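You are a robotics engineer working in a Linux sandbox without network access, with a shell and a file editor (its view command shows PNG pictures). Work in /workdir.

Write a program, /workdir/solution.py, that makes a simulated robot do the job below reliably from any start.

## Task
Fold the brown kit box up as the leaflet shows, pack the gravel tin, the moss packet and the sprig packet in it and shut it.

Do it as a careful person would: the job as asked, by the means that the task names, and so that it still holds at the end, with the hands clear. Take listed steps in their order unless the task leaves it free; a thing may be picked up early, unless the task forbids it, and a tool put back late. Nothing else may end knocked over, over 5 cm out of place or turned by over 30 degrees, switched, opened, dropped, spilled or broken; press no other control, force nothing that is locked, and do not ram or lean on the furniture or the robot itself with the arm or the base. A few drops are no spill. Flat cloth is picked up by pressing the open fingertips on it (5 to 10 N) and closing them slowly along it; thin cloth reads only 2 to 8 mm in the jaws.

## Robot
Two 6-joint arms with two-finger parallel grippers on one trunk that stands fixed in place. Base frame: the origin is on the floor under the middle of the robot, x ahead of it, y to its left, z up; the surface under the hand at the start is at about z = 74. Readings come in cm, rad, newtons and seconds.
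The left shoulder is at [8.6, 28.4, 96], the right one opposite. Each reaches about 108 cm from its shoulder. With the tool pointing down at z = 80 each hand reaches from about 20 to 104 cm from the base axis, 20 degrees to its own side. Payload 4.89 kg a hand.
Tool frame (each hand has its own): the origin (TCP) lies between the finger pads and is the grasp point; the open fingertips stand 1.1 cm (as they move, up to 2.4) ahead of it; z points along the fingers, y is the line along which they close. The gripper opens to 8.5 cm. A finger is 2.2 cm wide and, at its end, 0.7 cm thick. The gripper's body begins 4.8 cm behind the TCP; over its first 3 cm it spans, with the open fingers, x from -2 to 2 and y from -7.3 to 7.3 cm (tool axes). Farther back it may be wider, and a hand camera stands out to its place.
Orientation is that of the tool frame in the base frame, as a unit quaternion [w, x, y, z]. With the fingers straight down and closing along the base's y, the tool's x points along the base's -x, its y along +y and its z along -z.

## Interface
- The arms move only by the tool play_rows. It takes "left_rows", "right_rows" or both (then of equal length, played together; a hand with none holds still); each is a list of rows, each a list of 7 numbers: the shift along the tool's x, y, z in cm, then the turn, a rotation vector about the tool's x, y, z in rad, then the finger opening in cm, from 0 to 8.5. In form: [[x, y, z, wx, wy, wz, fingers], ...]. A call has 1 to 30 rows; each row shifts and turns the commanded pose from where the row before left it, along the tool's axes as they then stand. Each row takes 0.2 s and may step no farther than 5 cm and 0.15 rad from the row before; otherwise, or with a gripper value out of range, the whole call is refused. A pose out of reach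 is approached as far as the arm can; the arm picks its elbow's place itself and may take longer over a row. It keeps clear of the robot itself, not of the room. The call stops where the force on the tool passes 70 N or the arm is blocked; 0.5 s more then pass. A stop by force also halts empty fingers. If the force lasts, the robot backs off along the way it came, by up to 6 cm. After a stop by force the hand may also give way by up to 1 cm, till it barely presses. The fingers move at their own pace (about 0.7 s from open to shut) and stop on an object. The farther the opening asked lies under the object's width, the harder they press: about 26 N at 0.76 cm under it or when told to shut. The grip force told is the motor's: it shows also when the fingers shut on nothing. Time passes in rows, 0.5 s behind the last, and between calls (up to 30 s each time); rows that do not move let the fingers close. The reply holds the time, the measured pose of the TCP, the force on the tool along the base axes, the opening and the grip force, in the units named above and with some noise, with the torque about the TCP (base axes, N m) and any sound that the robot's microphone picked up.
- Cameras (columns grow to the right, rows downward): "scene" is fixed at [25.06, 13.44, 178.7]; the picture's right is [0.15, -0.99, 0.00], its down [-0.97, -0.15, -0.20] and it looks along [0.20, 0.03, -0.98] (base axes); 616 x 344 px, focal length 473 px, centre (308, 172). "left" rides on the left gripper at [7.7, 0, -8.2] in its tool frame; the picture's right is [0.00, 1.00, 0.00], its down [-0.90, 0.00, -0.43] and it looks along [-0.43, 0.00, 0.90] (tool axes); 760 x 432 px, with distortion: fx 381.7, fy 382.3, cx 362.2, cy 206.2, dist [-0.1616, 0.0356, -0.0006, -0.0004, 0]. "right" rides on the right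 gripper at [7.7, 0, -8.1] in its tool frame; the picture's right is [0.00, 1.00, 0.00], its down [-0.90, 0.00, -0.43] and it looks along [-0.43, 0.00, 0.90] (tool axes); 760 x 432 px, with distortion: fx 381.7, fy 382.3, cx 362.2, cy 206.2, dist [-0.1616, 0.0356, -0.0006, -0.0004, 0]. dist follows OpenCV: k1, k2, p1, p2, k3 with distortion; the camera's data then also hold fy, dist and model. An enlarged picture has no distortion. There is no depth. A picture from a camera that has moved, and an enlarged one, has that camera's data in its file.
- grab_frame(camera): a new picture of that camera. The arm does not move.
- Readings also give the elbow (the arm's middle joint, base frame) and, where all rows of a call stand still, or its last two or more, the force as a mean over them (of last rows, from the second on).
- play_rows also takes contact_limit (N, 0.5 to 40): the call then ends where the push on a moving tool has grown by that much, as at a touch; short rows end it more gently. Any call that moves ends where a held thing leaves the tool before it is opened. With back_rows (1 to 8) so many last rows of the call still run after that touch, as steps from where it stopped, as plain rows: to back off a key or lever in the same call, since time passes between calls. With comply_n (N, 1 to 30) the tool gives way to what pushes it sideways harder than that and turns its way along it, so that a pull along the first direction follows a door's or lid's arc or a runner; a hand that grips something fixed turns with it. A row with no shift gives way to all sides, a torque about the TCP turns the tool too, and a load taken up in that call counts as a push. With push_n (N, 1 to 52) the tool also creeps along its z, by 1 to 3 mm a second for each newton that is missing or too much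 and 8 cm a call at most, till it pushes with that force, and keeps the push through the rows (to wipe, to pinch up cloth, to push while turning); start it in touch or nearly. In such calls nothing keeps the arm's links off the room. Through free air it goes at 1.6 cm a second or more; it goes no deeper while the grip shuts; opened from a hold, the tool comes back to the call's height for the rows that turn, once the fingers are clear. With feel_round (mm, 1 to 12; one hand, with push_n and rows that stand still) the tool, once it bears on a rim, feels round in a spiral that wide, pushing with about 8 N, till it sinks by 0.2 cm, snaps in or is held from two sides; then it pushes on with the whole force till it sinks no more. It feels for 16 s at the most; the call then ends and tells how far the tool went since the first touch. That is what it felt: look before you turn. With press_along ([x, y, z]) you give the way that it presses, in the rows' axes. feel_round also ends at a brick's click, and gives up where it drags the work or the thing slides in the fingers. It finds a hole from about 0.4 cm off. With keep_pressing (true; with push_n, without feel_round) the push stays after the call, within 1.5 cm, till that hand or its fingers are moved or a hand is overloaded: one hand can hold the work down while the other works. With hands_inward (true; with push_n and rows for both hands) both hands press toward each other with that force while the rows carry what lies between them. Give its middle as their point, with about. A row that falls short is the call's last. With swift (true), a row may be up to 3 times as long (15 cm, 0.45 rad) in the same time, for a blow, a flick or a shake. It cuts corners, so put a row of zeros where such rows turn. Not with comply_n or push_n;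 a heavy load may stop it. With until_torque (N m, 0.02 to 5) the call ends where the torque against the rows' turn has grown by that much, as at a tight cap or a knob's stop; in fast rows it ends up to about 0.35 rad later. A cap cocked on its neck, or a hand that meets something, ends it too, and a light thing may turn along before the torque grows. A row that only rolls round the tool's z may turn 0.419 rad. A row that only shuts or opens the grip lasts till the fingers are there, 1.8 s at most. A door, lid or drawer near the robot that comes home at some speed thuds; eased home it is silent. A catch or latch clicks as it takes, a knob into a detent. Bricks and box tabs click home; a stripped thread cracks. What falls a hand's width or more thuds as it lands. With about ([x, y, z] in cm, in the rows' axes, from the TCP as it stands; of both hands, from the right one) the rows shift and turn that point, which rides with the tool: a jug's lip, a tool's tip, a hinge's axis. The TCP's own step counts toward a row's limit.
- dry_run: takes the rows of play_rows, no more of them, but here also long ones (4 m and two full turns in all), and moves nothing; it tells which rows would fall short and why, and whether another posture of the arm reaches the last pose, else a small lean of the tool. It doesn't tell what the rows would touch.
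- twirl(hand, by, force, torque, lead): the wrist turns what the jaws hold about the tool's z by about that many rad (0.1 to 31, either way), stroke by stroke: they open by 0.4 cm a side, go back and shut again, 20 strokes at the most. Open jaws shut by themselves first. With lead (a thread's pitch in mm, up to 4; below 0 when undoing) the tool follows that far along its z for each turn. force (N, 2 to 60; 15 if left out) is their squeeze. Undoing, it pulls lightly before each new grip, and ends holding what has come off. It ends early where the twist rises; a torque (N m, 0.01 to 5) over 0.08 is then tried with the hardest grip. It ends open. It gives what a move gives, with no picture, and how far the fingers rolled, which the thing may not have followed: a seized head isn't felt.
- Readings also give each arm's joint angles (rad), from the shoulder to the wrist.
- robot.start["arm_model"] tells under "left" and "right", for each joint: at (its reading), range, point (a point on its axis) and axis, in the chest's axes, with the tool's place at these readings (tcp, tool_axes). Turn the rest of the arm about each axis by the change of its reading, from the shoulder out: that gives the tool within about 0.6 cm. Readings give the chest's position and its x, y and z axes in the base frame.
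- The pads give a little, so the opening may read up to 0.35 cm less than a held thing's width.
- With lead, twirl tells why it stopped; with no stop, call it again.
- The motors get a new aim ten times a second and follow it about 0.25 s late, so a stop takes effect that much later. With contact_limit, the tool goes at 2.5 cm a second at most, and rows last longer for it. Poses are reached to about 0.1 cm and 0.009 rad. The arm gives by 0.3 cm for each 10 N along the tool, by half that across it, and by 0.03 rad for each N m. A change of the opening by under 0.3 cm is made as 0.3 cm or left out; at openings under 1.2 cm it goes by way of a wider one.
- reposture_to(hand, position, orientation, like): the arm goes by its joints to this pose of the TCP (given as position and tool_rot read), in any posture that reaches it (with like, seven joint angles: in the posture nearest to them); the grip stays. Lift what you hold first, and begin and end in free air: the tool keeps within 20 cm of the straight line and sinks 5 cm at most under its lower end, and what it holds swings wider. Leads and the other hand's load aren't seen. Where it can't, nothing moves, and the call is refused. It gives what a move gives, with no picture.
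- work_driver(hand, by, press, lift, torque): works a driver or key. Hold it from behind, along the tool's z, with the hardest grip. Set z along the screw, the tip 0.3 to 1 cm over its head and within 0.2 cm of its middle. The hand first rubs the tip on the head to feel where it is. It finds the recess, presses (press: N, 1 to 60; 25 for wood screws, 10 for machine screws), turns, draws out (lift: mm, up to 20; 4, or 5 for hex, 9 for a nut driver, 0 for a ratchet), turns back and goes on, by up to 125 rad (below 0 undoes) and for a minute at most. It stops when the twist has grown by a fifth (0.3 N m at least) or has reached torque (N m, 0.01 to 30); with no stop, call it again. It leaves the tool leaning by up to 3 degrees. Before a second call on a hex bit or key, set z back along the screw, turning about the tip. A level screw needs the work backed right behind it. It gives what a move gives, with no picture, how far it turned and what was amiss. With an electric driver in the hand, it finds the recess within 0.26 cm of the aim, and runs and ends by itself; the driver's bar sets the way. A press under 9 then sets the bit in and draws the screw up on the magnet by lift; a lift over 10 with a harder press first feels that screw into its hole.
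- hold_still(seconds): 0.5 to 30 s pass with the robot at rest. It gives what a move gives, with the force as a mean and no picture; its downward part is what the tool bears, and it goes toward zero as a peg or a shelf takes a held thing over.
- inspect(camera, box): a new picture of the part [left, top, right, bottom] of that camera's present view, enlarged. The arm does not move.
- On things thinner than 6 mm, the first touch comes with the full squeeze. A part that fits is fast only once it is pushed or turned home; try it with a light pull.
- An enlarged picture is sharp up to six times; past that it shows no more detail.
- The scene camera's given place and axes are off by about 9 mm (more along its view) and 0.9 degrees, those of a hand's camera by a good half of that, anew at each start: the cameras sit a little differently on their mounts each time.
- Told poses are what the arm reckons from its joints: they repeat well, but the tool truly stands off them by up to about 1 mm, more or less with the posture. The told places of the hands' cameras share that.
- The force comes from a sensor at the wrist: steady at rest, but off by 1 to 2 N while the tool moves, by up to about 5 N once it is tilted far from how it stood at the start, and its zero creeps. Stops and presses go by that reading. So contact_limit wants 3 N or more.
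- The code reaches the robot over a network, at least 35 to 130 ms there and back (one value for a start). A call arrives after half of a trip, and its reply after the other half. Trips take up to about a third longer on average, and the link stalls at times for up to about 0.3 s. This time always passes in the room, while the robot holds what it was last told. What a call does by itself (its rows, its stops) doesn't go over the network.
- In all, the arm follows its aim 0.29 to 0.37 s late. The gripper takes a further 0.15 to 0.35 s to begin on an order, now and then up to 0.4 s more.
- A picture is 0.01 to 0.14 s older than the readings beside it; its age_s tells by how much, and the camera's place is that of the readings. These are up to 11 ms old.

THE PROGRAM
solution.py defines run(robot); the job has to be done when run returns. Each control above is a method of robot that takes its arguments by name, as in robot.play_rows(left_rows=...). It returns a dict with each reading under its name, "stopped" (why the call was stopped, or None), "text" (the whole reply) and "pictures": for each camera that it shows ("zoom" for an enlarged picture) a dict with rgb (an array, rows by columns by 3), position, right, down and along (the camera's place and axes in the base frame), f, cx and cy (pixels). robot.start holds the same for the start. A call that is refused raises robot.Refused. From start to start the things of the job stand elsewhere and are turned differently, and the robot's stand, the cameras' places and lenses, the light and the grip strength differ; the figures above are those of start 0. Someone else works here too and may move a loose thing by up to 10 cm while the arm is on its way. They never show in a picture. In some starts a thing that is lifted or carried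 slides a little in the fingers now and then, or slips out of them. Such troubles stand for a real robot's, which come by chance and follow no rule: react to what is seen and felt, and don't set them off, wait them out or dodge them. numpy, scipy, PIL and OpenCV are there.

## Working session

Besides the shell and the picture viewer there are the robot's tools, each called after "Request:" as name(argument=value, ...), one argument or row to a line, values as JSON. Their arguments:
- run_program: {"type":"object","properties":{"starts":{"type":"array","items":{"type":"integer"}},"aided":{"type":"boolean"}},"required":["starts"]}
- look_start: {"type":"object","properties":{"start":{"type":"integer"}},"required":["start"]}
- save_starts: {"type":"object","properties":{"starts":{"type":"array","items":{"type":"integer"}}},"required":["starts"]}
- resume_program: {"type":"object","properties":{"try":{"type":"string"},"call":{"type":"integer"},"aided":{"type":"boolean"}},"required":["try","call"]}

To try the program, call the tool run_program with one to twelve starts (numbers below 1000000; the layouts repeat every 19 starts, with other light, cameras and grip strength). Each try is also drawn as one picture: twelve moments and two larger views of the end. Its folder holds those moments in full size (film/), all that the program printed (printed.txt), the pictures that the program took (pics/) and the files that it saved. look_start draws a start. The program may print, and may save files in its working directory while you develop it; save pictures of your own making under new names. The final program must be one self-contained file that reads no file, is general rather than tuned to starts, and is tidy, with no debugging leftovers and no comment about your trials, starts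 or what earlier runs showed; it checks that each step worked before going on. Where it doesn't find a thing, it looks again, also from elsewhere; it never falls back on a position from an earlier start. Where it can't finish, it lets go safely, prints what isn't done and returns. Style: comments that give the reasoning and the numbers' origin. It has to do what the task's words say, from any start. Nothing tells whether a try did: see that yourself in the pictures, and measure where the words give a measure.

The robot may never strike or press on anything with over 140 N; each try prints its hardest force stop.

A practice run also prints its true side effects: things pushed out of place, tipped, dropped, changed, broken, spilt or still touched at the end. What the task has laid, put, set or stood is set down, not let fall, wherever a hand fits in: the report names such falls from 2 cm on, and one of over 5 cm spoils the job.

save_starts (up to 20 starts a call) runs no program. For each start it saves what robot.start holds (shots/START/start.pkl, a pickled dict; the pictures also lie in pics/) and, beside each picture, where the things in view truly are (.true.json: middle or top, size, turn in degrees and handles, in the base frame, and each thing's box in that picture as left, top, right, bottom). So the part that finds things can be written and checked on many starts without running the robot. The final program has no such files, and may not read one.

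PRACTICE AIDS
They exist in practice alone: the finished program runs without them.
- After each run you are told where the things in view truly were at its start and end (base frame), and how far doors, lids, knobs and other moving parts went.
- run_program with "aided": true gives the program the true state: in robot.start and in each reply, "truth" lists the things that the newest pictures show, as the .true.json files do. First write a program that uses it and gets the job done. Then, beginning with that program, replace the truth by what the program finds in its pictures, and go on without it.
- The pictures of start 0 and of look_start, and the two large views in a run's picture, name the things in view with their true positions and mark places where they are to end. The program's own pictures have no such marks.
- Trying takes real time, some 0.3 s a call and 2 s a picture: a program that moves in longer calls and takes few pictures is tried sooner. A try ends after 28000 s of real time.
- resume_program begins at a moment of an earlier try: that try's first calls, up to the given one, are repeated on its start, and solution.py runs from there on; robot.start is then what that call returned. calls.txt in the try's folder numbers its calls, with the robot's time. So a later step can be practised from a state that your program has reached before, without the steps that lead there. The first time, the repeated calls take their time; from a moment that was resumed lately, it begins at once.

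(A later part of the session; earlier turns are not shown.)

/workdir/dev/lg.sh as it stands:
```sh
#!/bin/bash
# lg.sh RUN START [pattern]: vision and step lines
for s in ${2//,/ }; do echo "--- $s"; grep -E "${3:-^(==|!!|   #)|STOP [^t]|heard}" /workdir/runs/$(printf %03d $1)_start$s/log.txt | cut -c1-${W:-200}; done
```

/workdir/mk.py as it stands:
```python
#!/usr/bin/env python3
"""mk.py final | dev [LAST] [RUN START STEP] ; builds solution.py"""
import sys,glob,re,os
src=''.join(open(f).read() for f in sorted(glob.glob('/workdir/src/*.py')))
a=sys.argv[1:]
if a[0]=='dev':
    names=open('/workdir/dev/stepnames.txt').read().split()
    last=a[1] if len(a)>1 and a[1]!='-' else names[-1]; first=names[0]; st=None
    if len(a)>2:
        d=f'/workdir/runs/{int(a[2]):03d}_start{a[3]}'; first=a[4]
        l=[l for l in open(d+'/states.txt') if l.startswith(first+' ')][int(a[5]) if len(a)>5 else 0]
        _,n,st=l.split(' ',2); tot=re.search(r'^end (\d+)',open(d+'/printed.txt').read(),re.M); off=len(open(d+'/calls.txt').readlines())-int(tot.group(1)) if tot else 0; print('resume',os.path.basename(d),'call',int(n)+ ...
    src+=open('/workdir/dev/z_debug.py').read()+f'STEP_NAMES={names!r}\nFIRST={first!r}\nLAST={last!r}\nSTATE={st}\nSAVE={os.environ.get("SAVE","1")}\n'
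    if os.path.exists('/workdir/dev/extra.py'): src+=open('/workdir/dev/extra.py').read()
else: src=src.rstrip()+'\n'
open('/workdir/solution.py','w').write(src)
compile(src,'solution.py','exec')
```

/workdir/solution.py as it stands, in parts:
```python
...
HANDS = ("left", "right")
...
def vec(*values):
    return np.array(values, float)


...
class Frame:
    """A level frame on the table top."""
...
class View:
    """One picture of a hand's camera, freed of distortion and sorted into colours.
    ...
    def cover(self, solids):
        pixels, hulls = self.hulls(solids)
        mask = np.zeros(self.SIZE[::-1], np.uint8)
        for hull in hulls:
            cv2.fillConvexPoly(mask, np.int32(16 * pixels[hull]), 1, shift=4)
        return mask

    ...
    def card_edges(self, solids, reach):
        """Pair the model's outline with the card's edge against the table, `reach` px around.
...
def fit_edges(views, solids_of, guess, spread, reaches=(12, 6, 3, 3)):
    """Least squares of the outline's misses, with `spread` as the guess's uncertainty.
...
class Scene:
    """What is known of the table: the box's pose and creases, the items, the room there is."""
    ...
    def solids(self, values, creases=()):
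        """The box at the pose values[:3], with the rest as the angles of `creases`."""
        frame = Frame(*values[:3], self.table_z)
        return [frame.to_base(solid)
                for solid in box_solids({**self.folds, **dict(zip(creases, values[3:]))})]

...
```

Request:
run_program(
  starts=[31,32,33,34,35,36,37,38,39,40],
  aided=true,
)

```text
start 31: the program ran to its end; ended at 938 s after 491 calls; force stops 0; side effects: none; picture: runs/094_start31/film.png
truly, at the start (base frame, cm): brown kit box middle [47.1, 8.3, 74.1], turned -19.0 degrees; gravel tin middle [65.0, -7.4, 75.0], turned 100.0 degrees; brown kit box inside top [47.2, 8.5, 74.3], turned -19.0 degrees; moss packet middle [62.1, -22.2, 75.0], turned 146.0 degrees; sprig packet middle [33.8, -23.4, 75.0], turned 23.0 degrees; brown kit box back wall middle [51.1, 20.0, 74.1], turned to -0.0 degrees (shut 90.0, open 0.0); brown kit box right back ear middle [62.2, 16.2, 74.1], turned to 0.0 degrees (shut 90.0, open 0.0); brown kit box lid middle [54.8, 31.2, 74.1], turned to 0.0 degrees (shut 90.0, open 0.0); brown kit box left back ear middle [39.9, 23.7, 74.1], turned to 0.0 degrees (shut 90.0, open 0.0); brown kit box right side middle [58.4, 4.5, 74.1], turned to 0.0 degrees (shut 90.0, open 0.0); brown kit box right lid wing middle [65.2, 28.1, 74.1], turned to 0.0 degrees (shut 90.0, open 0.0); brown kit box left side middle [35.9, 12.1, 74.1], turned to 0.0 degrees (shut 90.0, open 0.0); brown kit box left lid wing middle [44.7, 34.9, 74.1], turned to 0.0 degrees (shut 90.0, open 0.0); leaflet middle [83.0, 17.2, 87.3], turned -91.0 degrees; brown kit box inner wall middle [41.3, -9.0, 74.1], turned to -0.0 degrees (shut 90.0, open 0.0); brown kit box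 front wall middle [43.2, -3.4, 74.1], turned to -0.0 degrees (shut 90.0, open 0.0)
truly, at the end (base frame, cm): brown kit box wall top middle [46.0, -17.5, 79.4], turned to 94.2 degrees (shut 90.0, open 0.0); brown kit box front wall middle [46.0, -17.8, 76.8], turned to 89.5 degrees (shut 90.0, open 0.0); brown kit box lid flap middle [46.0, -16.7, 76.9], turned to 85.1 degrees (shut 90.0, open 0.0); brown kit box inner wall middle [46.0, -17.1, 76.8], turned to 86.2 degrees (shut 90.0, open 0.0); brown kit box lid middle [46.0, -7.4, 79.3], turned to 93.4 degrees (shut 90.0, open 0.0); brown kit box right lid wing middle [54.7, -7.7, 77.2], turned to 90.4 degrees (shut 90.0, open 0.0); brown kit box right side middle [55.2, -8.1, 76.8], turned to 89.7 degrees (shut 90.0, open 0.0); brown kit box left lid wing middle [37.3, -7.7, 77.2], turned to 89.6 degrees (shut 90.0, open 0.0); brown kit box left side middle [36.8, -8.1, 76.8], turned to 89.7 degrees (shut 90.0, open 0.0); brown kit box back wall middle [46.0, 1.7, 76.8], turned to 87.7 degrees (shut 90.0, open 0.0); leaflet middle [83.0, 17.2, 87.3], turned -91.0 degrees
truly, parts that move: brown kit box back wall turns from 90 (shut) to 0 (open) degrees: -0 at the start, -0.2 to 90.5 on the way, 87.7 at the end; brown kit box right back ear turns from 90 (shut) to 0 (open) degrees: 0 at the start, -0.2 to 150.3 on the way, 89.5 at the end; brown kit box lid turns from 90 (shut) to 0 (open) degrees: 0 at the start, -2.5 to 93.4 on the way, 93.4 at the end; brown kit box left back ear turns from 90 (shut) to 0 (open) degrees: 0 at the start, -0.1 to 150.7 on the way, 89.5 at the end; brown kit box right side turns from 90 (shut) to 0 (open) degrees: 0 at the start, 0 to 133.6 on the way, 89.7 at the end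; brown kit box right lid wing turns from 90 (shut) to 0 (open) degrees: 0 at the start, 0 to 155.4 on the way, 90.4 at the end; brown kit box left side turns from 90 (shut) to 0 (open) degrees: 0 at the start, 0 to 129.2 on the way, 89.7 at the end; brown kit box left lid wing turns from 90 (shut) to 0 (open) degrees: 0 at the start, 0 to 154.1 on the way, 89.6 at the end
Trying again: stopped in row 17 (right hand): the held thing left the tool; the commanded pose is now the measured one
Trying again: a finger has landed on something beside the sprig packet
Trying again: a finger has landed on something beside the sprig packet
The box is folded, packed and shut.
end 491 calls 938 s sim, 559 s real  NS=90 FS=90 NFE=90 FFE=90 NBE=90 FBE=90 FW=90 WT=94 IW=86 BW=88 LID=93 NW=90 FWG=90 FL=85

start 32: the program ran to its end; ended at 737 s after 360 calls; force stops 0; side effects: none; picture: runs/094_start32/film.png
truly, at the start (base frame, cm): brown kit box middle [47.8, 20.5, 74.1], turned -13.0 degrees; gravel tin middle [77.2, 0.4, 75.0], turned 99.0 degrees; brown kit box inside top [47.8, 20.6, 74.3], turned -13.0 degrees; moss packet middle [50.8, -11.3, 75.0], turned -8.0 degrees; sprig packet middle [48.8, -25.2, 75.0], turned 23.0 degrees; brown kit box right back ear middle [62.1, 29.7, 74.1], turned to 0.0 degrees (shut 90.0, open 0.0); brown kit box right side middle [59.3, 17.8, 74.1], turned to 0.0 degrees (shut 90.0, open 0.0); brown kit box back wall middle [50.6, 32.5, 74.1], turned to -0.0 degrees (shut 90.0, open 0.0); brown kit box right lid wing middle [63.8, 41.9, 74.1], turned to 0.0 degrees (shut 90.0, open 0.0); leaflet middle [85.1, 40.6, 87.3], turned -92.0 degrees; brown kit box right front ear middle [56.6, 5.9, 74.1], turned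 to -0.0 degrees (shut 90.0, open 0.0); brown kit box lid middle [53.2, 44.0, 74.1], turned to 0.0 degrees (shut 90.0, open 0.0); brown kit box front wall middle [45.0, 8.4, 74.1], turned to -0.0 degrees (shut 90.0, open 0.0); brown kit box left back ear middle [39.1, 35.0, 74.1], turned to 0.0 degrees (shut 90.0, open 0.0); brown kit box wall top middle [44.4, 5.5, 74.1], turned to -0.0 degrees (shut 90.0, open 0.0); brown kit box left side middle [36.3, 23.1, 74.1], turned to 0.0 degrees (shut 90.0, open 0.0)
truly, at the end (base frame, cm): brown kit box wall top middle [54.1, -17.9, 79.4], turned to 93.8 degrees (shut 90.0, open 0.0); brown kit box front wall middle [54.1, -18.2, 76.8], turned to 89.5 degrees (shut 90.0, open 0.0); brown kit box inner wall middle [54.1, -17.5, 76.8], turned to 86.6 degrees (shut 90.0, open 0.0); brown kit box lid flap middle [54.1, -17.1, 76.9], turned to 85.1 degrees (shut 90.0, open 0.0); brown kit box lid middle [54.1, -7.8, 79.3], turned to 93.5 degrees (shut 90.0, open 0.0); brown kit box right lid wing middle [62.8, -8.1, 77.2], turned to 89.9 degrees (shut 90.0, open 0.0); brown kit box right side middle [63.3, -8.5, 76.8], turned to 89.7 degrees (shut 90.0, open 0.0); brown kit box left lid wing middle [45.3, -8.1, 77.2], turned to 88.6 degrees (shut 90.0, open 0.0); brown kit box left side middle [44.9, -8.5, 76.8], turned to 89.7 degrees (shut 90.0, open 0.0); brown kit box back wall middle [54.1, 1.3, 76.8], turned to 87.7 degrees (shut 90.0, open 0.0); leaflet middle [85.1, 40.6, 87.3], turned -92.0 degrees
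truly, parts that move: brown kit box right back ear turns from 90 (shut) to 0 (open) degrees: 0 at the start, 0 to 152.8 on the way, 89.5 at the end; brown kit box right side turns from 90 (shut) to 0 (open) degrees: 0 at the start, 0 to 131 on the way, 89.7 at the end; brown kit box back wall turns from 90 (shut) to 0 (open) degrees: -0 at the start, -0.2 to 90.5 on the way, 87.7 at the end; brown kit box right lid wing turns from 90 (shut) to 0 (open) degrees: 0 at the start, 0 to 154.5 on the way, 89.9 at the end; brown kit box right front ear turns from 90 (shut) to 0 (open) degrees: -0 at the start, -0 to 138.2 on the way, 89.6 at the end; brown kit box lid turns from 90 (shut) to 0 (open) degrees: 0 at the start, -2.5 to 93.5 on the way, 93.5 at the end; brown kit box front wall turns from 90 (shut) to 0 (open) degrees: -0 at the start, -0 to 91.1 on the way, 89.5 at the end; brown kit box left back ear turns from 90 (shut) to 0 (open) degrees: 0 at the start, -0.2 to 151.3 on the way, 89.5 at the end
The box is folded, packed and shut.
end 360 calls 737 s sim, 457 s real  NS=90 FS=90 NFE=90 FFE=90 NBE=90 FBE=90 FW=90 WT=94 IW=87 BW=88 LID=94 NW=89 FWG=90 FL=85

start 33: the program ran to its end; ended at 798 s after 388 calls; force stops 0; side effects: none; picture: runs/094_start33/film.png
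truly, at the start (base frame, cm): brown kit box middle [50.1, 9.6, 74.1], turned 34.0 degrees; gravel tin middle [42.7, -23.3, 75.0], turned 85.0 degrees; brown kit box inside top [50.0, 9.7, 74.3], turned 34.0 degrees; moss packet middle [55.3, -26.7, 75.0], turned 72.0 degrees; sprig packet middle [36.8, -31.5, 75.0], turned 164.0 degrees; brown kit box front wall middle [56.9, -0.6, 74.1], turned to -0.0 degrees (shut 90.0, open 0.0); brown kit box right side middle [59.9, 16.2, 74.1], turned to -0.0 degrees (shut 90.0, open 0.0); brown kit box wall top middle [58.6, -3.1, 74.1], turned to -0.0 degrees (shut 90.0, open 0.0); brown kit box right front ear middle [66.7, 6.0, 74.1], turned to -0.0 degrees (shut 90.0, open 0.0); brown kit box inner wall middle [60.2, -5.6, 74.1], turned to -0.0 degrees (shut 90.0, open 0.0); brown kit box left side middle [40.3, 3.0, 74.1], turned to 0.0 degrees (shut 90.0, open 0.0); brown kit box left front ear middle [47.1, -7.2, 74.1], turned to -0.0 degrees (shut 90.0, open 0.0); brown kit box back wall middle [43.2, 19.8, 74.1], turned to -0.0 degrees (shut 90.0, open 0.0); brown kit box right back ear middle [53.1, 26.3, 74.1], turned to 0.0 degrees (shut 90.0, open 0.0); leaflet middle [87.4, 13.1, 87.3], turned -87.0 degrees; brown kit box left back ear middle [33.5, 13.2, 74.1], turned to 0.0 degrees (shut 90.0, open 0.0)
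truly, at the end (base frame, cm): brown kit box wall top middle [48.7, -17.5, 79.4], turned to 94.0 degrees (shut 90.0, open 0.0); brown kit box lid flap middle [48.7, -16.7, 77.1], turned to 85.8 degrees (shut 90.0, open 0.0); brown kit box front wall middle [48.7, -17.9, 76.8], turned to 89.5 degrees (shut 90.0, open 0.0); brown kit box inner wall middle [48.7, -17.2, 76.8], turned to 86.3 degrees (shut 90.0, open 0.0); brown kit box lid middle [48.7, -7.5, 79.4], turned to 92.8 degrees (shut 90.0, open 0.0); brown kit box right lid wing middle [57.4, -7.8, 77.3], turned to 90.7 degrees (shut 90.0, open 0.0); brown kit box right side middle [57.9, -8.2, 76.8], turned to 89.7 degrees (shut 90.0, open 0.0); brown kit box left lid wing middle [40.0, -7.8, 77.3], turned to 89.2 degrees (shut 90.0, open 0.0); brown kit box left side middle [39.6, -8.2, 76.8], turned to 89.7 degrees (shut 90.0, open 0.0); brown kit box back wall middle [48.8, 1.6, 76.8], turned to 87.6 degrees (shut 90.0, open 0.0); leaflet middle [87.4, 13.1, 87.3], turned -87.0 degrees
truly, parts that move: brown kit box front wall turns from 90 (shut) to 0 (open) degrees: -0 at the start, -0 to 91.2 on the way, 89.5 at the end; brown kit box right side turns from 90 (shut) to 0 (open) degrees: -0 at the start, -0 to 133.8 on the way, 89.7 at the end; brown kit box wall top turns from 90 (shut) to 0 (open) degrees: -0 at the start, -0 to 97.4 on the way, 94 at the end; brown kit box right front ear turns from 90 (shut) to 0 (open) degrees: -0 at the start, -0 to 138.5 on the way, 89.6 at the end; brown kit box inner wall turns from 90 (shut) to 0 (open) degrees: -0 at the start, -0 to 109.7 on the way, 86.3 at the end; brown kit box left side turns from 90 (shut) to 0 (open) degrees: 0 at the start, 0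 to 127.5 on the way, 89.7 at the end; brown kit box left front ear turns from 90 (shut) to 0 (open) degrees: -0 at the start, -0 to 137.7 on the way, 89.6 at the end; brown kit box back wall turns from 90 (shut) to 0 (open) degrees: -0 at the start, -0.2 to 90.6 on the way, 87.6 at the end
The box is folded, packed and shut.
end 388 calls 798 s sim, 510 s real  NS=90 FS=90 NFE=90 FFE=90 NBE=90 FBE=90 FW=90 WT=94 IW=86 BW=88 LID=93 NW=89 FWG=91 FL=86

start 34: the program ran to its end; ended at 780 s after 379 calls; force stops 0; side effects: none; picture: runs/094_start34/film.png
truly, at the start (base frame, cm): brown kit box middle [49.5, 11.7, 74.1], turned 23.0 degrees; gravel tin middle [44.3, -18.8, 75.0], turned 84.0 degrees; brown kit box inside top [49.4, 11.8, 74.3], turned 23.0 degrees; moss packet middle [61.5, -25.1, 75.0], turned -62.0 degrees; sprig packet middle [71.5, -23.5, 75.0], turned 159.0 degrees; brown kit box right back ear middle [55.4, 27.6, 74.1], turned to 0.0 degrees (shut 90.0, open 0.0); brown kit box right side middle [60.3, 16.4, 74.1], turned to 0.0 degrees (shut 90.0, open 0.0); leaflet middle [86.2, 13.7, 87.3], turned -88.0 degrees; brown kit box right lid wing middle [49.6, 38.4, 74.1], turned to 0.0 degrees (shut 90.0, open 0.0); brown kit box back wall middle [44.6, 23.0, 74.1], turned to -0.0 degrees (shut 90.0, open 0.0); brown kit box inner wall middle [56.7, -5.1, 74.1], turned to -0.0 degrees (shut 90.0, open 0.0); brown kit box right front ear middle [65.2, 5.1, 74.1], turned to -0.0 degrees (shut 90.0, open 0.0); brown kit box wall top middle [55.5, -2.4, 74.1], turned to -0.0 degrees (shut 90.0, open 0.0); brown kit box lid middle [39.9, 33.8, 74.1], turned to 0.0 degrees (shut 90.0, open 0.0); brown kit box left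 front ear middle [43.5, -4.3, 74.1], turned to -0.0 degrees (shut 90.0, open 0.0); brown kit box front wall middle [54.4, 0.4, 74.1], turned to -0.0 degrees (shut 90.0, open 0.0)
truly, at the end (base frame, cm): brown kit box wall top middle [54.2, -16.9, 79.4], turned to 94.3 degrees (shut 90.0, open 0.0); brown kit box front wall middle [54.2, -17.2, 76.8], turned to 89.5 degrees (shut 90.0, open 0.0); brown kit box lid flap middle [54.2, -16.1, 77.0], turned to 85.6 degrees (shut 90.0, open 0.0); brown kit box inner wall middle [54.2, -16.5, 76.8], turned to 86.0 degrees (shut 90.0, open 0.0); brown kit box lid middle [54.2, -6.8, 79.3], turned to 93.1 degrees (shut 90.0, open 0.0); brown kit box right lid wing middle [62.9, -7.1, 77.2], turned to 90.6 degrees (shut 90.0, open 0.0); brown kit box right side middle [63.3, -7.5, 76.8], turned to 90.2 degrees (shut 90.0, open 0.0); brown kit box left lid wing middle [45.5, -7.2, 77.2], turned to 89.7 degrees (shut 90.0, open 0.0); brown kit box left side middle [45.0, -7.6, 76.8], turned to 89.7 degrees (shut 90.0, open 0.0); brown kit box back wall middle [54.2, 2.3, 76.8], turned to 87.7 degrees (shut 90.0, open 0.0); leaflet middle [86.2, 13.7, 87.3], turned -88.0 degrees
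truly, parts that move: brown kit box right back ear turns from 90 (shut) to 0 (open) degrees: 0 at the start, 0 to 149.4 on the way, 89.5 at the end; brown kit box right side turns from 90 (shut) to 0 (open) degrees: 0 at the start, 0 to 130.6 on the way, 90.2 at the end; brown kit box right lid wing turns from 90 (shut) to 0 (open) degrees: 0 at the start, 0 to 155.3 on the way, 90.6 at the end; brown kit box back wall turns from 90 (shut) to 0 (open) degrees: -0 at the start, -0.2 to 90.5 on the way, 87.7 at the end; brown kit box inner wall turns from 90 (shut) to 0 (open) degrees: -0 at the start, -0 to 109.3 on the way, 86 at the end; brown kit box right front ear turns from 90 (shut) to 0 (open) degrees: -0 at the start, -0 to 139.3 on the way, 89.6 at the end; brown kit box wall top turns from 90 (shut) to 0 (open) degrees: -0 at the start, -0 to 97.4 on the way, 94.3 at the end; brown kit box lid turns from 90 (shut) to 0 (open) degrees: 0 at the start, -2.5 to 93.1 on the way, 93.1 at the end
The box is folded, packed and shut.
end 379 calls 780 s sim, 508 s real  NS=90 FS=90 NFE=90 FFE=90 NBE=90 FBE=90 FW=90 WT=94 IW=86 BW=88 LID=93 NW=90 FWG=91 FL=86

start 35: the program ran to its end; ended at 278 s after 182 calls; force stops 0; side effects: none; picture: runs/094_start35/film.png
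truly, at the start (base frame, cm): brown kit box middle [50.8, 7.7, 74.1], turned 14.0 degrees; gravel tin middle [41.0, -22.1, 75.0], turned -45.0 degrees; brown kit box inside top [50.8, 7.9, 74.3], turned 14.0 degrees; moss packet middle [55.9, -33.4, 75.0], turned 128.0 degrees; sprig packet middle [51.4, -21.4, 75.0], turned -57.0 degrees; brown kit box right side middle [62.3, 10.6, 74.1], turned to 0.0 degrees (shut 90.0, open 0.0); brown kit box front wall middle [53.8, -4.2, 74.1], turned to -0.0 degrees (shut 90.0, open 0.0); brown kit box right front ear middle [65.2, -1.3, 74.1], turned to -0.0 degrees (shut 90.0, open 0.0); brown kit box back wall middle [47.9, 19.7, 74.1], turned to -0.0 degrees (shut 90.0, open 0.0); brown kit box wall top middle [54.5, -7.1, 74.1], turned to -0.0 degrees (shut 90.0, open 0.0); brown kit box right back ear middle [59.3, 22.5, 74.1], turned to 0.0 degrees (shut 90.0, open 0.0); leaflet middle [81.3, 2.6, 87.3], turned -100.0 degrees; brown kit box left side middle [39.4, 4.9, 74.1], turned to 0.0 degrees (shut 90.0, open 0.0); brown kit box inner wall middle [55.2, -10.0, 74.1], turned to -0.0 degrees (shut 90.0, open 0.0); brown kit box left front ear middle [42.3, -7.0, 74.1], turned to -0.0 degrees (shut 90.0, open 0.0); brown kit box left back ear middle [36.4, 16.8, 74.1], turned to 0.0 degrees (shut 90.0, open 0.0)
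truly, at the end (base frame, cm): brown kit box middle [48.2, 22.9, 74.2], turned 1.0 degrees; gravel tin middle [41.0, -22.1, 75.0], turned -45.0 degrees; brown kit box inside top [48.2, 23.0, 74.3], turned 1.0 degrees; moss packet middle [55.9, -33.4, 75.0], turned 128.0 degrees; sprig packet middle [51.4, -21.4, 75.0], turned -57.0 degrees; brown kit box wall top middle [48.3, 7.5, 74.2], turned to -0.1 degrees (shut 90.0, open 0.0); brown kit box lid middle [48.0, 47.0, 74.1], turned to 0.0 degrees (shut 90.0, open 0.0); brown kit box front wall middle [48.3, 10.5, 74.2], turned to -0.0 degrees (shut 90.0, open 0.0); brown kit box inner wall middle [48.4, 4.6, 74.2], turned to 0.1 degrees (shut 90.0, open 0.0); brown kit box right lid wing middle [58.8, 47.4, 74.2], turned to 0.2 degrees (shut 90.0, open 0.0); brown kit box back wall middle [48.1, 35.2, 74.2], turned to -0.0 degrees (shut 90.0, open 0.0); brown kit box right front ear middle [60.1, 10.7, 74.2], turned to 0.0 degrees (shut 90.0, open 0.0); brown kit box left lid wing middle [37.2, 47.2, 74.2], turned to 0.4 degrees (shut 90.0, open 0.0); brown kit box lid flap middle [47.9, 58.3, 74.2], turned to 0.2 degrees (shut 90.0, open 0.0); brown kit box left front ear middle [36.5, 10.5, 74.2], turned to 0.0 degrees (shut 90.0, open 0.0); brown kit box right back ear middle [59.9, 35.2, 74.2], turned to 0.0 degrees (shut 90.0, open 0.0)
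truly, parts that move: brown kit box right side turns from 90 (shut) to 0 (open) degrees: 0 at the start, 0 to 0.1 on the way, 0.1 at the end; brown kit box front wall turns from 90 (shut) to 0 (open) degrees: -0 at the start, -0 to -0 on the way, -0 at the end; brown kit box right front ear turns from 90 (shut) to 0 (open) degrees: -0 at the start, -0 to -0 on the way, 0 at the end; brown kit box back wall turns from 90 (shut) to 0 (open) degrees: -0 at the start, -0.1 to -0 on the way, -0 at the end; brown kit box wall top turns from 90 (shut) to 0 (open) degrees: -0 at the start, -0.1 to -0 on the way, -0.1 at the end; brown kit box right back ear turns from 90 (shut) to 0 (open) degrees: 0 at the start, 0 to 0 on the way, 0 at the end; brown kit box left side turns from 90 (shut) to 0 (open) degrees: 0 at the start, 0 to 0 on the way, 0 at the end; brown kit box inner wall turns from 90 (shut) to 0 (open) degrees: -0 at the start, -0 to 0.1 on the way, 0.1 at the end
Trouble in calibrate: the views of the blank disagree
Trouble in calibrate: the views of the blank disagree
Trouble in calibrate: the views of the blank disagree
Trouble in calibrate: the views of the blank disagree
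Not done: calibrate, raise_sides, fold_front_ears, fold_back_ears, roll_front_wall, raise_back_wall, pack, draw_tray_over, fold_wings_and_flap, shut
end 182 calls 278 s sim, 200 s real

start 36: the program ran to its end; ended at 762 s after 364 calls; force stops 0; side effects: none; picture: runs/094_start36/film.png
truly, at the start (base frame, cm): brown kit box middle [40.2, 20.3, 74.1], turned 7.0 degrees; gravel tin middle [43.5, -18.3, 75.0], turned -66.0 degrees; brown kit box inside top [40.2, 20.5, 74.3], turned 7.0 degrees; moss packet middle [28.2, -1.8, 75.0], turned -167.0 degrees; sprig packet middle [53.0, -11.2, 75.0], turned 172.0 degrees; leaflet middle [71.2, 27.4, 87.3], turned -79.0 degrees; brown kit box right back ear middle [50.4, 34.0, 74.1], turned to 0.0 degrees (shut 90.0, open 0.0); brown kit box right side middle [51.9, 21.8, 74.1], turned to 0.0 degrees (shut 90.0, open 0.0); brown kit box inner wall middle [42.5, 2.2, 74.1], turned to -0.0 degrees (shut 90.0, open 0.0); brown kit box wall top middle [42.1, 5.1, 74.1], turned to -0.0 degrees (shut 90.0, open 0.0); brown kit box right lid wing middle [47.8, 46.0, 74.1], turned to 0.0 degrees (shut 90.0, open 0.0); brown kit box right front ear middle [53.5, 9.7, 74.1], turned to -0.0 degrees (shut 90.0, open 0.0); brown kit box back wall middle [38.7, 32.6, 74.1], turned to -0.0 degrees (shut 90.0, open 0.0); brown kit box front wall middle [41.8, 8.1, 74.1], turned to -0.0 degrees (shut 90.0, open 0.0); brown kit box lid middle [37.2, 44.3, 74.1], turned to 0.0 degrees (shut 90.0, open 0.0); brown kit box left front ear middle [30.0, 6.7, 74.1], turned to -0.0 degrees (shut 90.0, open 0.0)
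truly, at the end (base frame, cm): brown kit box wall top middle [40.3, -17.6, 79.4], turned to 94.5 degrees (shut 90.0, open 0.0); brown kit box lid flap middle [40.2, -16.8, 77.1], turned to 85.6 degrees (shut 90.0, open 0.0); brown kit box front wall middle [40.3, -17.9, 76.8], turned to 89.5 degrees (shut 90.0, open 0.0); brown kit box inner wall middle [40.2, -17.3, 76.8], turned to 85.9 degrees (shut 90.0, open 0.0); brown kit box lid middle [40.2, -7.5, 79.4], turned to 92.9 degrees (shut 90.0, open 0.0); brown kit box right lid wing middle [48.9, -7.8, 77.3], turned to 91.2 degrees (shut 90.0, open 0.0); brown kit box right side middle [49.4, -8.2, 76.8], turned to 89.8 degrees (shut 90.0, open 0.0); brown kit box left lid wing middle [31.5, -7.9, 77.3], turned to 89.1 degrees (shut 90.0, open 0.0); brown kit box left side middle [31.0, -8.3, 76.8], turned to 89.8 degrees (shut 90.0, open 0.0); brown kit box back wall middle [40.1, 1.5, 76.8], turned to 87.6 degrees (shut 90.0, open 0.0); leaflet middle [71.2, 27.4, 87.3], turned -79.0 degrees
truly, parts that move: brown kit box right back ear turns from 90 (shut) to 0 (open) degrees: 0 at the start, -0.2 to 149.4 on the way, 89.5 at the end; brown kit box right side turns from 90 (shut) to 0 (open) degrees: 0 at the start, 0 to 133.1 on the way, 89.8 at the end; brown kit box inner wall turns from 90 (shut) to 0 (open) degrees: -0 at the start, -0.1 to 109.2 on the way, 85.9 at the end; brown kit box wall top turns from 90 (shut) to 0 (open) degrees: -0 at the start, -0 to 97.4 on the way, 94.5 at the end; brown kit box right lid wing turns from 90 (shut) to 0 (open) degrees: 0 at the start, 0 to 156.3 on the way, 91.2 at the end; brown kit box right front ear turns from 90 (shut) to 0 (open) degrees: -0 at the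 start, -0 to 137.6 on the way, 89.6 at the end; brown kit box back wall turns from 90 (shut) to 0 (open) degrees: -0 at the start, -0.2 to 90.8 on the way, 87.6 at the end; brown kit box front wall turns from 90 (shut) to 0 (open) degrees: -0 at the start, -0 to 91.2 on the way, 89.5 at the end
The box is folded, packed and shut.
end 364 calls 762 s sim, 467 s real  NS=90 FS=90 NFE=90 FFE=90 NBE=90 FBE=90 FW=90 WT=94 IW=86 BW=88 LID=93 NW=89 FWG=91 FL=86

start 37: the program ran to its end; ended at 734 s after 360 calls; force stops 0; side effects: none; picture: runs/094_start37/film.png
truly, at the start (base frame, cm): brown kit box middle [41.8, 15.2, 74.1], turned 1.0 degrees; gravel tin middle [63.1, -3.4, 75.0], turned -141.0 degrees; brown kit box inside top [41.8, 15.3, 74.3], turned 1.0 degrees; moss packet middle [28.7, -17.5, 75.0], turned 40.0 degrees; sprig packet middle [40.0, -13.2, 75.0], turned 44.0 degrees; brown kit box right side middle [53.6, 15.4, 74.1], turned to 0.0 degrees (shut 90.0, open 0.0); leaflet middle [69.4, 34.9, 87.3], turned -96.0 degrees; brown kit box right back ear middle [53.3, 27.7, 74.1], turned to 0.0 degrees (shut 90.0, open 0.0); brown kit box right front ear middle [53.9, 3.2, 74.1], turned to -0.0 degrees (shut 90.0, open 0.0); brown kit box back wall middle [41.5, 27.5, 74.1], turned to -0.0 degrees (shut 90.0, open 0.0); brown kit box front wall middle [42.1, 2.8, 74.1], turned to -0.0 degrees (shut 90.0, open 0.0); brown kit box wall top middle [42.2, -0.1, 74.1], turned to -0.0 degrees (shut 90.0, open 0.0); brown kit box right lid wing middle [52.0, 39.9, 74.1], turned to 0.0 degrees (shut 90.0, open 0.0); brown kit box inner wall middle [42.2, -3.1, 74.1], turned to -0.0 degrees (shut 90.0, open 0.0); brown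 kit box left side middle [30.0, 14.9, 74.1], turned to 0.0 degrees (shut 90.0, open 0.0); brown kit box lid middle [41.3, 39.3, 74.1], turned to 0.0 degrees (shut 90.0, open 0.0)
truly, at the end (base frame, cm): brown kit box wall top middle [39.4, -17.3, 79.4], turned to 94.3 degrees (shut 90.0, open 0.0); brown kit box lid flap middle [39.4, -16.6, 77.1], turned to 85.7 degrees (shut 90.0, open 0.0); brown kit box front wall middle [39.4, -17.7, 76.8], turned to 89.5 degrees (shut 90.0, open 0.0); brown kit box inner wall middle [39.4, -17.0, 76.8], turned to 86.1 degrees (shut 90.0, open 0.0); brown kit box lid middle [39.5, -7.3, 79.4], turned to 92.7 degrees (shut 90.0, open 0.0); brown kit box right lid wing middle [48.2, -7.7, 77.3], turned to 91.3 degrees (shut 90.0, open 0.0); brown kit box right side middle [48.7, -8.1, 76.8], turned to 90.2 degrees (shut 90.0, open 0.0); brown kit box left lid wing middle [30.8, -7.5, 77.3], turned to 90.5 degrees (shut 90.0, open 0.0); brown kit box left side middle [30.4, -7.9, 76.8], turned to 89.7 degrees (shut 90.0, open 0.0); brown kit box back wall middle [39.6, 1.8, 76.8], turned to 87.6 degrees (shut 90.0, open 0.0); leaflet middle [69.4, 34.9, 87.3], turned -96.0 degrees
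truly, parts that move: brown kit box right side turns from 90 (shut) to 0 (open) degrees: 0 at the start, 0 to 131 on the way, 90.2 at the end; brown kit box right back ear turns from 90 (shut) to 0 (open) degrees: 0 at the start, 0 to 149.3 on the way, 89.5 at the end; brown kit box right front ear turns from 90 (shut) to 0 (open) degrees: -0 at the start, -0 to 138.3 on the way, 89.6 at the end; brown kit box back wall turns from 90 (shut) to 0 (open) degrees: -0 at the start, -0.2 to 90.5 on the way, 87.6 at the end; brown kit box front wall turns from 90 (shut) to 0 (open) degrees: -0 at the start, -0 to 91.2 on the way, 89.5 at the end; brown kit box wall top turns from 90 (shut) to 0 (open) degrees: -0 at the start, -0 to 97.1 on the way, 94.3 at the end; brown kit box right lid wing turns from 90 (shut) to 0 (open) degrees: 0 at the start, 0 to 156.5 on the way, 91.3 at the end; brown kit box inner wall turns from 90 (shut) to 0 (open) degrees: -0 at the start, -0 to 108 on the way, 86.1 at the end
The box is folded, packed and shut.
end 360 calls 734 s sim, 466 s real  NS=90 FS=90 NFE=90 FFE=90 NBE=90 FBE=90 FW=90 WT=94 IW=86 BW=88 LID=93 NW=90 FWG=91 FL=86

start 38: the program ran to its end; ended at 762 s after 359 calls; force stops 0; side effects: none; picture: runs/094_start38/film.png
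truly, at the start (base frame, cm): brown kit box middle [42.5, 22.5, 74.1], turned -8.0 degrees; gravel tin middle [48.6, -15.0, 75.0], turned -128.0 degrees; brown kit box inside top [42.5, 22.7, 74.3], turned -8.0 degrees; moss packet middle [36.6, -18.9, 75.0], turned 28.0 degrees; sprig packet middle [67.0, -2.5, 75.0], turned -123.0 degrees; leaflet middle [77.9, 28.3, 87.3], turned -91.0 degrees; brown kit box right back ear middle [56.0, 32.9, 74.1], turned to 0.0 degrees (shut 90.0, open 0.0); brown kit box right lid wing middle [56.8, 45.1, 74.1], turned to 0.0 degrees (shut 90.0, open 0.0); brown kit box back wall middle [44.3, 34.7, 74.1], turned to -0.0 degrees (shut 90.0, open 0.0); brown kit box lid middle [46.0, 46.4, 74.1], turned to 0.0 degrees (shut 90.0, open 0.0); brown kit box right side middle [54.2, 20.8, 74.1], turned to 0.0 degrees (shut 90.0, open 0.0); brown kit box lid flap middle [47.7, 57.6, 74.1], turned to 0.0 degrees (shut 90.0, open 0.0); brown kit box right front ear middle [52.4, 8.6, 74.1], turned to -0.0 degrees (shut 90.0, open 0.0); brown kit box left lid wing middle [35.4, 48.3, 74.1], turned to 0.0 degrees (shut 90.0, open 0.0); brown kit box left back ear middle [32.6, 36.4, 74.1], turned to 0.0 degrees (shut 90.0, open 0.0); brown kit box inner wall middle [39.8, 4.4, 74.1], turned to -0.0 degrees (shut 90.0, open 0.0)
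truly, at the end (base frame, cm): brown kit box wall top middle [49.2, -17.6, 79.4], turned to 94.4 degrees (shut 90.0, open 0.0); brown kit box lid flap middle [49.2, -16.8, 77.0], turned to 85.5 degrees (shut 90.0, open 0.0); brown kit box front wall middle [49.2, -17.9, 76.8], turned to 89.5 degrees (shut 90.0, open 0.0); brown kit box inner wall middle [49.2, -17.2, 76.8], turned to 86.0 degrees (shut 90.0, open 0.0); brown kit box lid middle [49.2, -7.5, 79.3], turned to 93.0 degrees (shut 90.0, open 0.0); brown kit box right lid wing middle [57.8, -7.8, 77.3], turned to 91.2 degrees (shut 90.0, open 0.0); brown kit box right side middle [58.3, -8.2, 76.8], turned to 90.7 degrees (shut 90.0, open 0.0); brown kit box left lid wing middle [40.5, -7.8, 77.3], turned to 90.0 degrees (shut 90.0, open 0.0); brown kit box left side middle [40.0, -8.2, 76.8], turned to 89.7 degrees (shut 90.0, open 0.0); brown kit box back wall middle [49.2, 1.6, 76.8], turned to 87.6 degrees (shut 90.0, open 0.0); leaflet middle [77.9, 28.3, 87.3], turned -91.0 degrees
truly, parts that move: brown kit box right back ear turns from 90 (shut) to 0 (open) degrees: 0 at the start, -0.1 to 149.3 on the way, 89.5 at the end; brown kit box right lid wing turns from 90 (shut) to 0 (open) degrees: 0 at the start, 0 to 156 on the way, 91.2 at the end; brown kit box back wall turns from 90 (shut) to 0 (open) degrees: -0 at the start, -0.2 to 90.5 on the way, 87.6 at the end; brown kit box lid turns from 90 (shut) to 0 (open) degrees: 0 at the start, -2.5 to 93 on the way, 93 at the end; brown kit box right side turns from 90 (shut) to 0 (open) degrees: 0 at the start, 0 to 131.8 on the way, 90.7 at the end; brown kit box lid flap turns from 90 (shut) to 0 (open) degrees: 0 at the start, 0 to 109.7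 on the way, 85.5 at the end; brown kit box right front ear turns from 90 (shut) to 0 (open) degrees: -0 at the start, -0 to 138.8 on the way, 89.6 at the end; brown kit box left lid wing turns from 90 (shut) to 0 (open) degrees: 0 at the start, 0 to 154.7 on the way, 90 at the end
The box is folded, packed and shut.
end 359 calls 762 s sim, 457 s real  NS=90 FS=91 NFE=90 FFE=90 NBE=90 FBE=90 FW=90 WT=94 IW=86 BW=88 LID=93 NW=90 FWG=91 FL=86

start 39: the program ran to its end; ended at 751 s after 362 calls; force stops 0; side effects: none; picture: runs/094_start39/film.png
truly, at the start (base frame, cm): brown kit box middle [39.5, 20.8, 74.1], turned 13.0 degrees; gravel tin middle [27.6, -5.4, 75.0], turned -50.0 degrees; brown kit box inside top [39.4, 21.0, 74.3], turned 13.0 degrees; moss packet middle [38.3, -8.5, 75.0], turned -53.0 degrees; sprig packet middle [56.5, -13.7, 75.0], turned -90.0 degrees; leaflet middle [73.6, 33.7, 87.3], turned -98.0 degrees; brown kit box inner wall middle [43.7, 3.1, 74.1], turned to -0.0 degrees (shut 90.0, open 0.0); brown kit box wall top middle [43.0, 5.9, 74.1], turned to -0.0 degrees (shut 90.0, open 0.0); brown kit box right front ear middle [53.8, 11.6, 74.1], turned to -0.0 degrees (shut 90.0, open 0.0); brown kit box front wall middle [42.3, 8.8, 74.1], turned to -0.0 degrees (shut 90.0, open 0.0); brown kit box right side middle [51.0, 23.6, 74.1], turned to 0.0 degrees (shut 90.0, open 0.0); brown kit box right back ear middle [48.1, 35.5, 74.1], turned to 0.0 degrees (shut 90.0, open 0.0); brown kit box left front ear middle [30.8, 6.2, 74.1], turned to -0.0 degrees (shut 90.0, open 0.0); brown kit box right lid wing middle [44.3, 47.1, 74.1], turned to 0.0 degrees (shut 90.0, open 0.0); brown kit box back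 wall middle [36.6, 32.8, 74.1], turned to -0.0 degrees (shut 90.0, open 0.0)
truly, at the end (base frame, cm): brown kit box wall top middle [43.6, -17.7, 79.4], turned to 94.4 degrees (shut 90.0, open 0.0); brown kit box front wall middle [43.6, -18.0, 76.8], turned to 89.5 degrees (shut 90.0, open 0.0); brown kit box lid flap middle [43.6, -16.9, 77.0], turned to 85.4 degrees (shut 90.0, open 0.0); brown kit box inner wall middle [43.6, -17.4, 76.8], turned to 86.1 degrees (shut 90.0, open 0.0); brown kit box lid middle [43.7, -7.7, 79.3], turned to 93.0 degrees (shut 90.0, open 0.0); brown kit box right lid wing middle [52.4, -8.1, 77.2], turned to 90.7 degrees (shut 90.0, open 0.0); brown kit box right side middle [52.8, -8.5, 76.8], turned to 90.2 degrees (shut 90.0, open 0.0); brown kit box left lid wing middle [35.0, -7.9, 77.2], turned to 88.8 degrees (shut 90.0, open 0.0); brown kit box left side middle [34.5, -8.3, 76.8], turned to 89.7 degrees (shut 90.0, open 0.0); brown kit box back wall middle [43.8, 1.4, 76.8], turned to 87.6 degrees (shut 90.0, open 0.0); leaflet middle [73.6, 33.7, 87.3], turned -98.0 degrees
truly, parts that move: brown kit box inner wall turns from 90 (shut) to 0 (open) degrees: -0 at the start, -0 to 108.6 on the way, 86.1 at the end; brown kit box wall top turns from 90 (shut) to 0 (open) degrees: -0 at the start, -0 to 97.4 on the way, 94.4 at the end; brown kit box right front ear turns from 90 (shut) to 0 (open) degrees: -0 at the start, -0.1 to 139.2 on the way, 89.6 at the end; brown kit box front wall turns from 90 (shut) to 0 (open) degrees: -0 at the start, -0.1 to 91.3 on the way, 89.5 at the end; brown kit box right side turns from 90 (shut) to 0 (open) degrees: 0 at the start, 0 to 134 on the way, 90.2 at the end; brown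 kit box right back ear turns from 90 (shut) to 0 (open) degrees: 0 at the start, -0.3 to 150.6 on the way, 89.5 at the end; brown kit box left front ear turns from 90 (shut) to 0 (open) degrees: -0 at the start, -0 to 136.6 on the way, 89.6 at the end; brown kit box right lid wing turns from 90 (shut) to 0 (open) degrees: 0 at the start, 0 to 155.4 on the way, 90.7 at the end
The box is folded, packed and shut.
end 362 calls 751 s sim, 478 s real  NS=90 FS=90 NFE=90 FFE=90 NBE=90 FBE=90 FW=90 WT=94 IW=86 BW=88 LID=93 NW=89 FWG=91 FL=85

start 40: the program ran to its end; ended at 806 s after 404 calls; force stops 0; side effects: none; picture: runs/094_start40/film.png
truly, at the start (base frame, cm): brown kit box middle [38.6, -2.1, 74.1], turned -2.0 degrees; gravel tin middle [53.0, -34.9, 75.0], turned 10.0 degrees; brown kit box inside top [38.6, -1.9, 74.3], turned -2.0 degrees; moss packet middle [32.3, -33.3, 75.0], turned -73.0 degrees; sprig packet middle [59.2, -15.0, 75.0], turned -122.0 degrees; brown kit box right back ear middle [50.9, 9.7, 74.1], turned to 0.0 degrees (shut 90.0, open 0.0); leaflet middle [72.2, 20.8, 87.3], turned -86.0 degrees; brown kit box right side middle [50.4, -2.6, 74.1], turned to 0.0 degrees (shut 90.0, open 0.0); brown kit box back wall middle [39.1, 10.2, 74.1], turned to -0.0 degrees (shut 90.0, open 0.0); brown kit box right lid wing middle [50.3, 21.9, 74.1], turned to 0.0 degrees (shut 90.0, open 0.0); brown kit box right front ear middle [50.0, -14.8, 74.1], turned to -0.0 degrees (shut 90.0, open 0.0); brown kit box lid middle [39.5, 22.0, 74.1], turned to 0.0 degrees (shut 90.0, open 0.0); brown kit box inner wall middle [38.0, -20.4, 74.1], turned to -0.0 degrees (shut 90.0, open 0.0); brown kit box front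 wall middle [38.2, -14.4, 74.1], turned to -0.0 degrees (shut 90.0, open 0.0); brown kit box wall top middle [38.1, -17.4, 74.1], turned to -0.0 degrees (shut 90.0, open 0.0); brown kit box left back ear middle [27.3, 10.6, 74.1], turned to 0.0 degrees (shut 90.0, open 0.0)
truly, at the end (base frame, cm): brown kit box wall top middle [43.7, -17.4, 79.4], turned to 94.2 degrees (shut 90.0, open 0.0); brown kit box front wall middle [43.7, -17.8, 76.8], turned to 89.5 degrees (shut 90.0, open 0.0); brown kit box lid flap middle [43.7, -16.7, 76.9], turned to 85.2 degrees (shut 90.0, open 0.0); brown kit box inner wall middle [43.7, -17.1, 76.8], turned to 86.2 degrees (shut 90.0, open 0.0); brown kit box lid middle [43.7, -7.4, 79.3], turned to 93.3 degrees (shut 90.0, open 0.0); brown kit box right lid wing middle [52.3, -7.7, 77.2], turned to 90.5 degrees (shut 90.0, open 0.0); brown kit box right side middle [52.8, -8.1, 76.8], turned to 89.9 degrees (shut 90.0, open 0.0); brown kit box left lid wing middle [35.0, -7.7, 77.2], turned to 90.1 degrees (shut 90.0, open 0.0); brown kit box left side middle [34.5, -8.1, 76.8], turned to 89.7 degrees (shut 90.0, open 0.0); brown kit box back wall middle [43.6, 1.7, 76.8], turned to 87.7 degrees (shut 90.0, open 0.0); leaflet middle [72.2, 20.8, 87.3], turned -86.0 degrees
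truly, parts that move: brown kit box right back ear turns from 90 (shut) to 0 (open) degrees: 0 at the start, 0 to 149.5 on the way, 89.5 at the end; brown kit box right side turns from 90 (shut) to 0 (open) degrees: 0 at the start, 0 to 131.1 on the way, 89.9 at the end; brown kit box back wall turns from 90 (shut) to 0 (open) degrees: -0 at the start, -0.2 to 90.5 on the way, 87.7 at the end; brown kit box right lid wing turns from 90 (shut) to 0 (open) degrees: 0 at the start, 0 to 155.4 on the way, 90.5 at the end; brown kit box right front ear turns from 90 (shut) to 0 (open) degrees: -0 at the start, -0 to 140.5 on the way, 89.6 at the end; brown kit box lid turns from 90 (shut) to 0 (open) degrees: 0 at the start, -2.5 to 93.3 on the way, 93.3 at the end; brown kit box inner wall turns from 90 (shut) to 0 (open) degrees: -0 at the start, -0 to 110.1 on the way, 86.2 at the end; brown kit box front wall turns from 90 (shut) to 0 (open) degrees: -0 at the start, -0 to 91.2 on the way, 89.5 at the end
Trying again: the moss packet is not between the fingers
The box is folded, packed and shut.
end 404 calls 806 s sim, 491 s real  NS=90 FS=90 NFE=90 FFE=90 NBE=90 FBE=90 FW=90 WT=94 IW=86 BW=88 LID=93 NW=90 FWG=90 FL=85
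```

```bash
cd /workdir; W=220 dev/lg.sh 94 35 | head -30; ls runs/094_start35/*.pkl; ls runs/094_start35/pics/*.png | head -24 | xargs -n1 basename | tr '\n' ' '
```

```text
--- 35
== survey call 0
   #1 search_box [50.5   6.98 14.  ] z74.00 err [-0.3  -0.72  0.  ] 
   #2 find_item sprig packet [ 50.55 -22.15 -58.  ] err [-0.85 -0.75 -1.  ] 
   #3 find_item moss packet [ 54.99 -34.13 -50.  ] err [-0.91 -0.73  2.  ] 
   #4 find_item gravel tin [ 40.21 -22.77   0.  ] err [-0.79 -0.67 45.  ] 
   #5 measure_room edge 29.5 far 68.5 leaflet [81.3, 2.6, 87.3] -100.0 
== square_up call 8
   #6 fit_box [51.13  6.9  14.56] z74.00 err [ 0.33 -0.83  0.77] 
  22    44 play l[ 9.43 31.27  7.13] w8.53 F[-1 -1 -1] r[-6.35 -8.92  7.08] w8.53 F[0 0 0] off[ -2.2    5.13 -15.45] STOP stopped in row 3 (left hand): the held thing left the tool; the comman
   #7 fit_box [49.06 11.13 -0.29] z73.99 err [ 0.13 -0.9   0.6 ] 
  38    78 play l[ 2.05 41.05  7.18] w8.53 F[ 0 -1 -1] r[-0.68 -1.91  7.16] w8.53 F[0 0 0] off[-0.06 13.8  -0.31] STOP stopped in row 3 (left hand): the held thing left the tool; the comman
   #8 fit_box [49.42 24.02 -1.2 ] z73.99 err [ 0.42 -0.91 -0.6 ] 
   #9 fit_box [49.37 24.06 -1.14] z73.99 err [ 0.37 -0.87 -0.55] 
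  57   110 play l[ 1.28 25.52  7.23] w8.53 F[ 0 -1  0] r[ -0.72 -17.47   7.2 ] w8.53 F[0 0 0] off[-1.17 -1.19  1.74] STOP stopped in row 3 (left hand): the held thing left the tool; the comman
   #10 fit_box [48.57 22.01  0.01] z73.98 err [ 0.37 -0.86 -0.59] 
== calibrate call 62
   #11 calibrate [48.57 22.01  0.01] z73.98 err [ 0.37 -0.86 -0.59] {'left': array([0., 0., 0., 0., 0., 0.]), 'right': array([0., 0., 0., 0., 0., 0.])} the views of the blank disagree
!! trouble in calibrate : the views of the blank disagree
   #12 fit_box [48.84 21.96 -0.02] z73.98 err [ 0.64 -0.9  -0.62] front wall=-4/-0.0 wall top=-5/-0.1 inner wall=2/0.1 far side=-7/0.1 near side=-7/0.0 
== calibrate call 93
   #13 calibrate [48.84 21.96 -0.02] z73.98 err [ 0.64 -0.9  -0.62] {'left': array([0., 0., 0., 0., 0., 0.]), 'right': array([0., 0., 0., 0., 0., 0.])} the views of the blank disagree
!! trouble in calibrate : the views of the blank disagree
   #14 fit_box [48.82 21.97 -0.01] z73.98 err [ 0.62 -0.9  -0.61] front wall=-4/-0.0 wall top=-3/-0.1 inner wall=2/0.1 far side=-7/0.1 near side=-7/0.0 
== calibrate call 124
   #15 calibrate [48.82 21.97 -0.01] z73.98 err [ 0.62 -0.9  -0.61] {'left': array([0., 0., 0., 0., 0., 0.]), 'right': array([0., 0., 0., 0., 0., 0.])} the views of the blank disagree
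!! trouble in calibrate : the views of the blank disagree
   #16 fit_box [48.8  21.98  0.04] z73.98 err [ 0.6  -0.88 -0.56] front wall=-5/-0.0 wall top=-1/-0.1 inner wall=1/0.1 far side=-6/0.1 near side=-7/0.0 
== calibrate call 155
   #17 calibrate [48.8  21.98  0.04] z73.98 err [ 0.6  -0.88 -0.56] {'left': array([0., 0., 0., 0., 0., 0.]), 'right': array([0., 0., 0., 0., 0., 0.])} the views of the blank disagree
runs/094_start35/f011_calibrate.pkl
runs/094_start35/f013_calibrate.pkl
runs/094_start35/f015_calibrate.pkl
runs/094_start35/f017_calibrate.pkl
000_left.png 000_right.png 000_scene.png 003_left.png 004_right.png 008_left.png 009_right.png 013_left.png 014_right.png 034_left.png 035_right.png 055_left.png 056_right.png 059_left.png 060_right.png 079_left.png 080_right.png 083_left.png 084_right.png 088_left.png 089_right.png 093_left.png 094_right.png 097_left.png 
```

```bash
cd /workdir; ./mk.py final; cat > dev/cal.py <<'E'
import sys,pickle; sys.path.insert(0,'/workdir')
from solution import *
from PIL import Image
np.set_printoptions(precision=2,suppress=True,linewidth=200)
def load(f):
    d=pickle.load(open(f,'rb')); S=Scene(); st=d['state']
    S.mounts.update({h:vec(*m) for h,m in st['mounts'].items()}); S.table_z=st['table_z']; S.box=Frame(*st['box']); S.folds=dict(st['folds'])
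    return d,S,[View(p,h,S.mounts) for h,p in d['pics']]
if __name__=='__main__':
    d,S,views=load(sys.argv[1])
    def solids_of(values):
        S.mounts.update(zip(HANDS, values[3:].reshape(2, 6))); return S.solids(values)
    guess=vec(S.box.x,S.box.y,S.box.yaw,*np.zeros(12))
    values,err,misses=fit_edges(views,solids_of,guess,vec(3,3,5,*[0.5]*12),reaches=(30,20,12,6,3,3))
    print(values,d['tb']); print([(len(m),int((np.abs(m)<2).sum())) for m in misses])
    ims=[]
    for v,(h,p) in zip(views,d['pics']):
        im=np.zeros((560,960,3),np.uint8); im[v.colour['table']]=(0,90,90); im[v.colour['card']]=(170,110,50)
        sol=solids_of(values); a,b,seen=v.card_edges(sol,3)
        cs=cv2.findContours(v.cover(sol),cv2.RETR_LIST,cv2.CHAIN_APPROX_NONE)[0]; cv2.drawContours(im,cs,-1,(255,255,255),1)
        for q in seen: cv2.circle(im,tuple(np.int32(q)),3,(255,0,0),-1)
        ims.append(np.vstack([cv2.resize(np.asarray(p['rgb']),(320,182)),cv2.resize(im,(320,186),interpolation=cv2.INTER_AREA)]))
    Image.fromarray(np.vstack([np.hstack(ims[0::2]),np.hstack(ims[1::2])])).save('/workdir/pics/m.png')
E
python3 dev/cal.py runs/094_start35/f011_calibrate.pkl
```

```text
[48.14 22.67  0.44  0.2  -0.43  0.23 -0.93 -0.02 -0.13  0.61  0.77 -0.28 -0.08  0.01 -0.52] [48.2  22.87  0.59]
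[(37, 32), (264, 255), (70, 70), (139, 139), (6, 6), (160, 160), (0, 0), (162, 147), (56, 52), (146, 146)]
```

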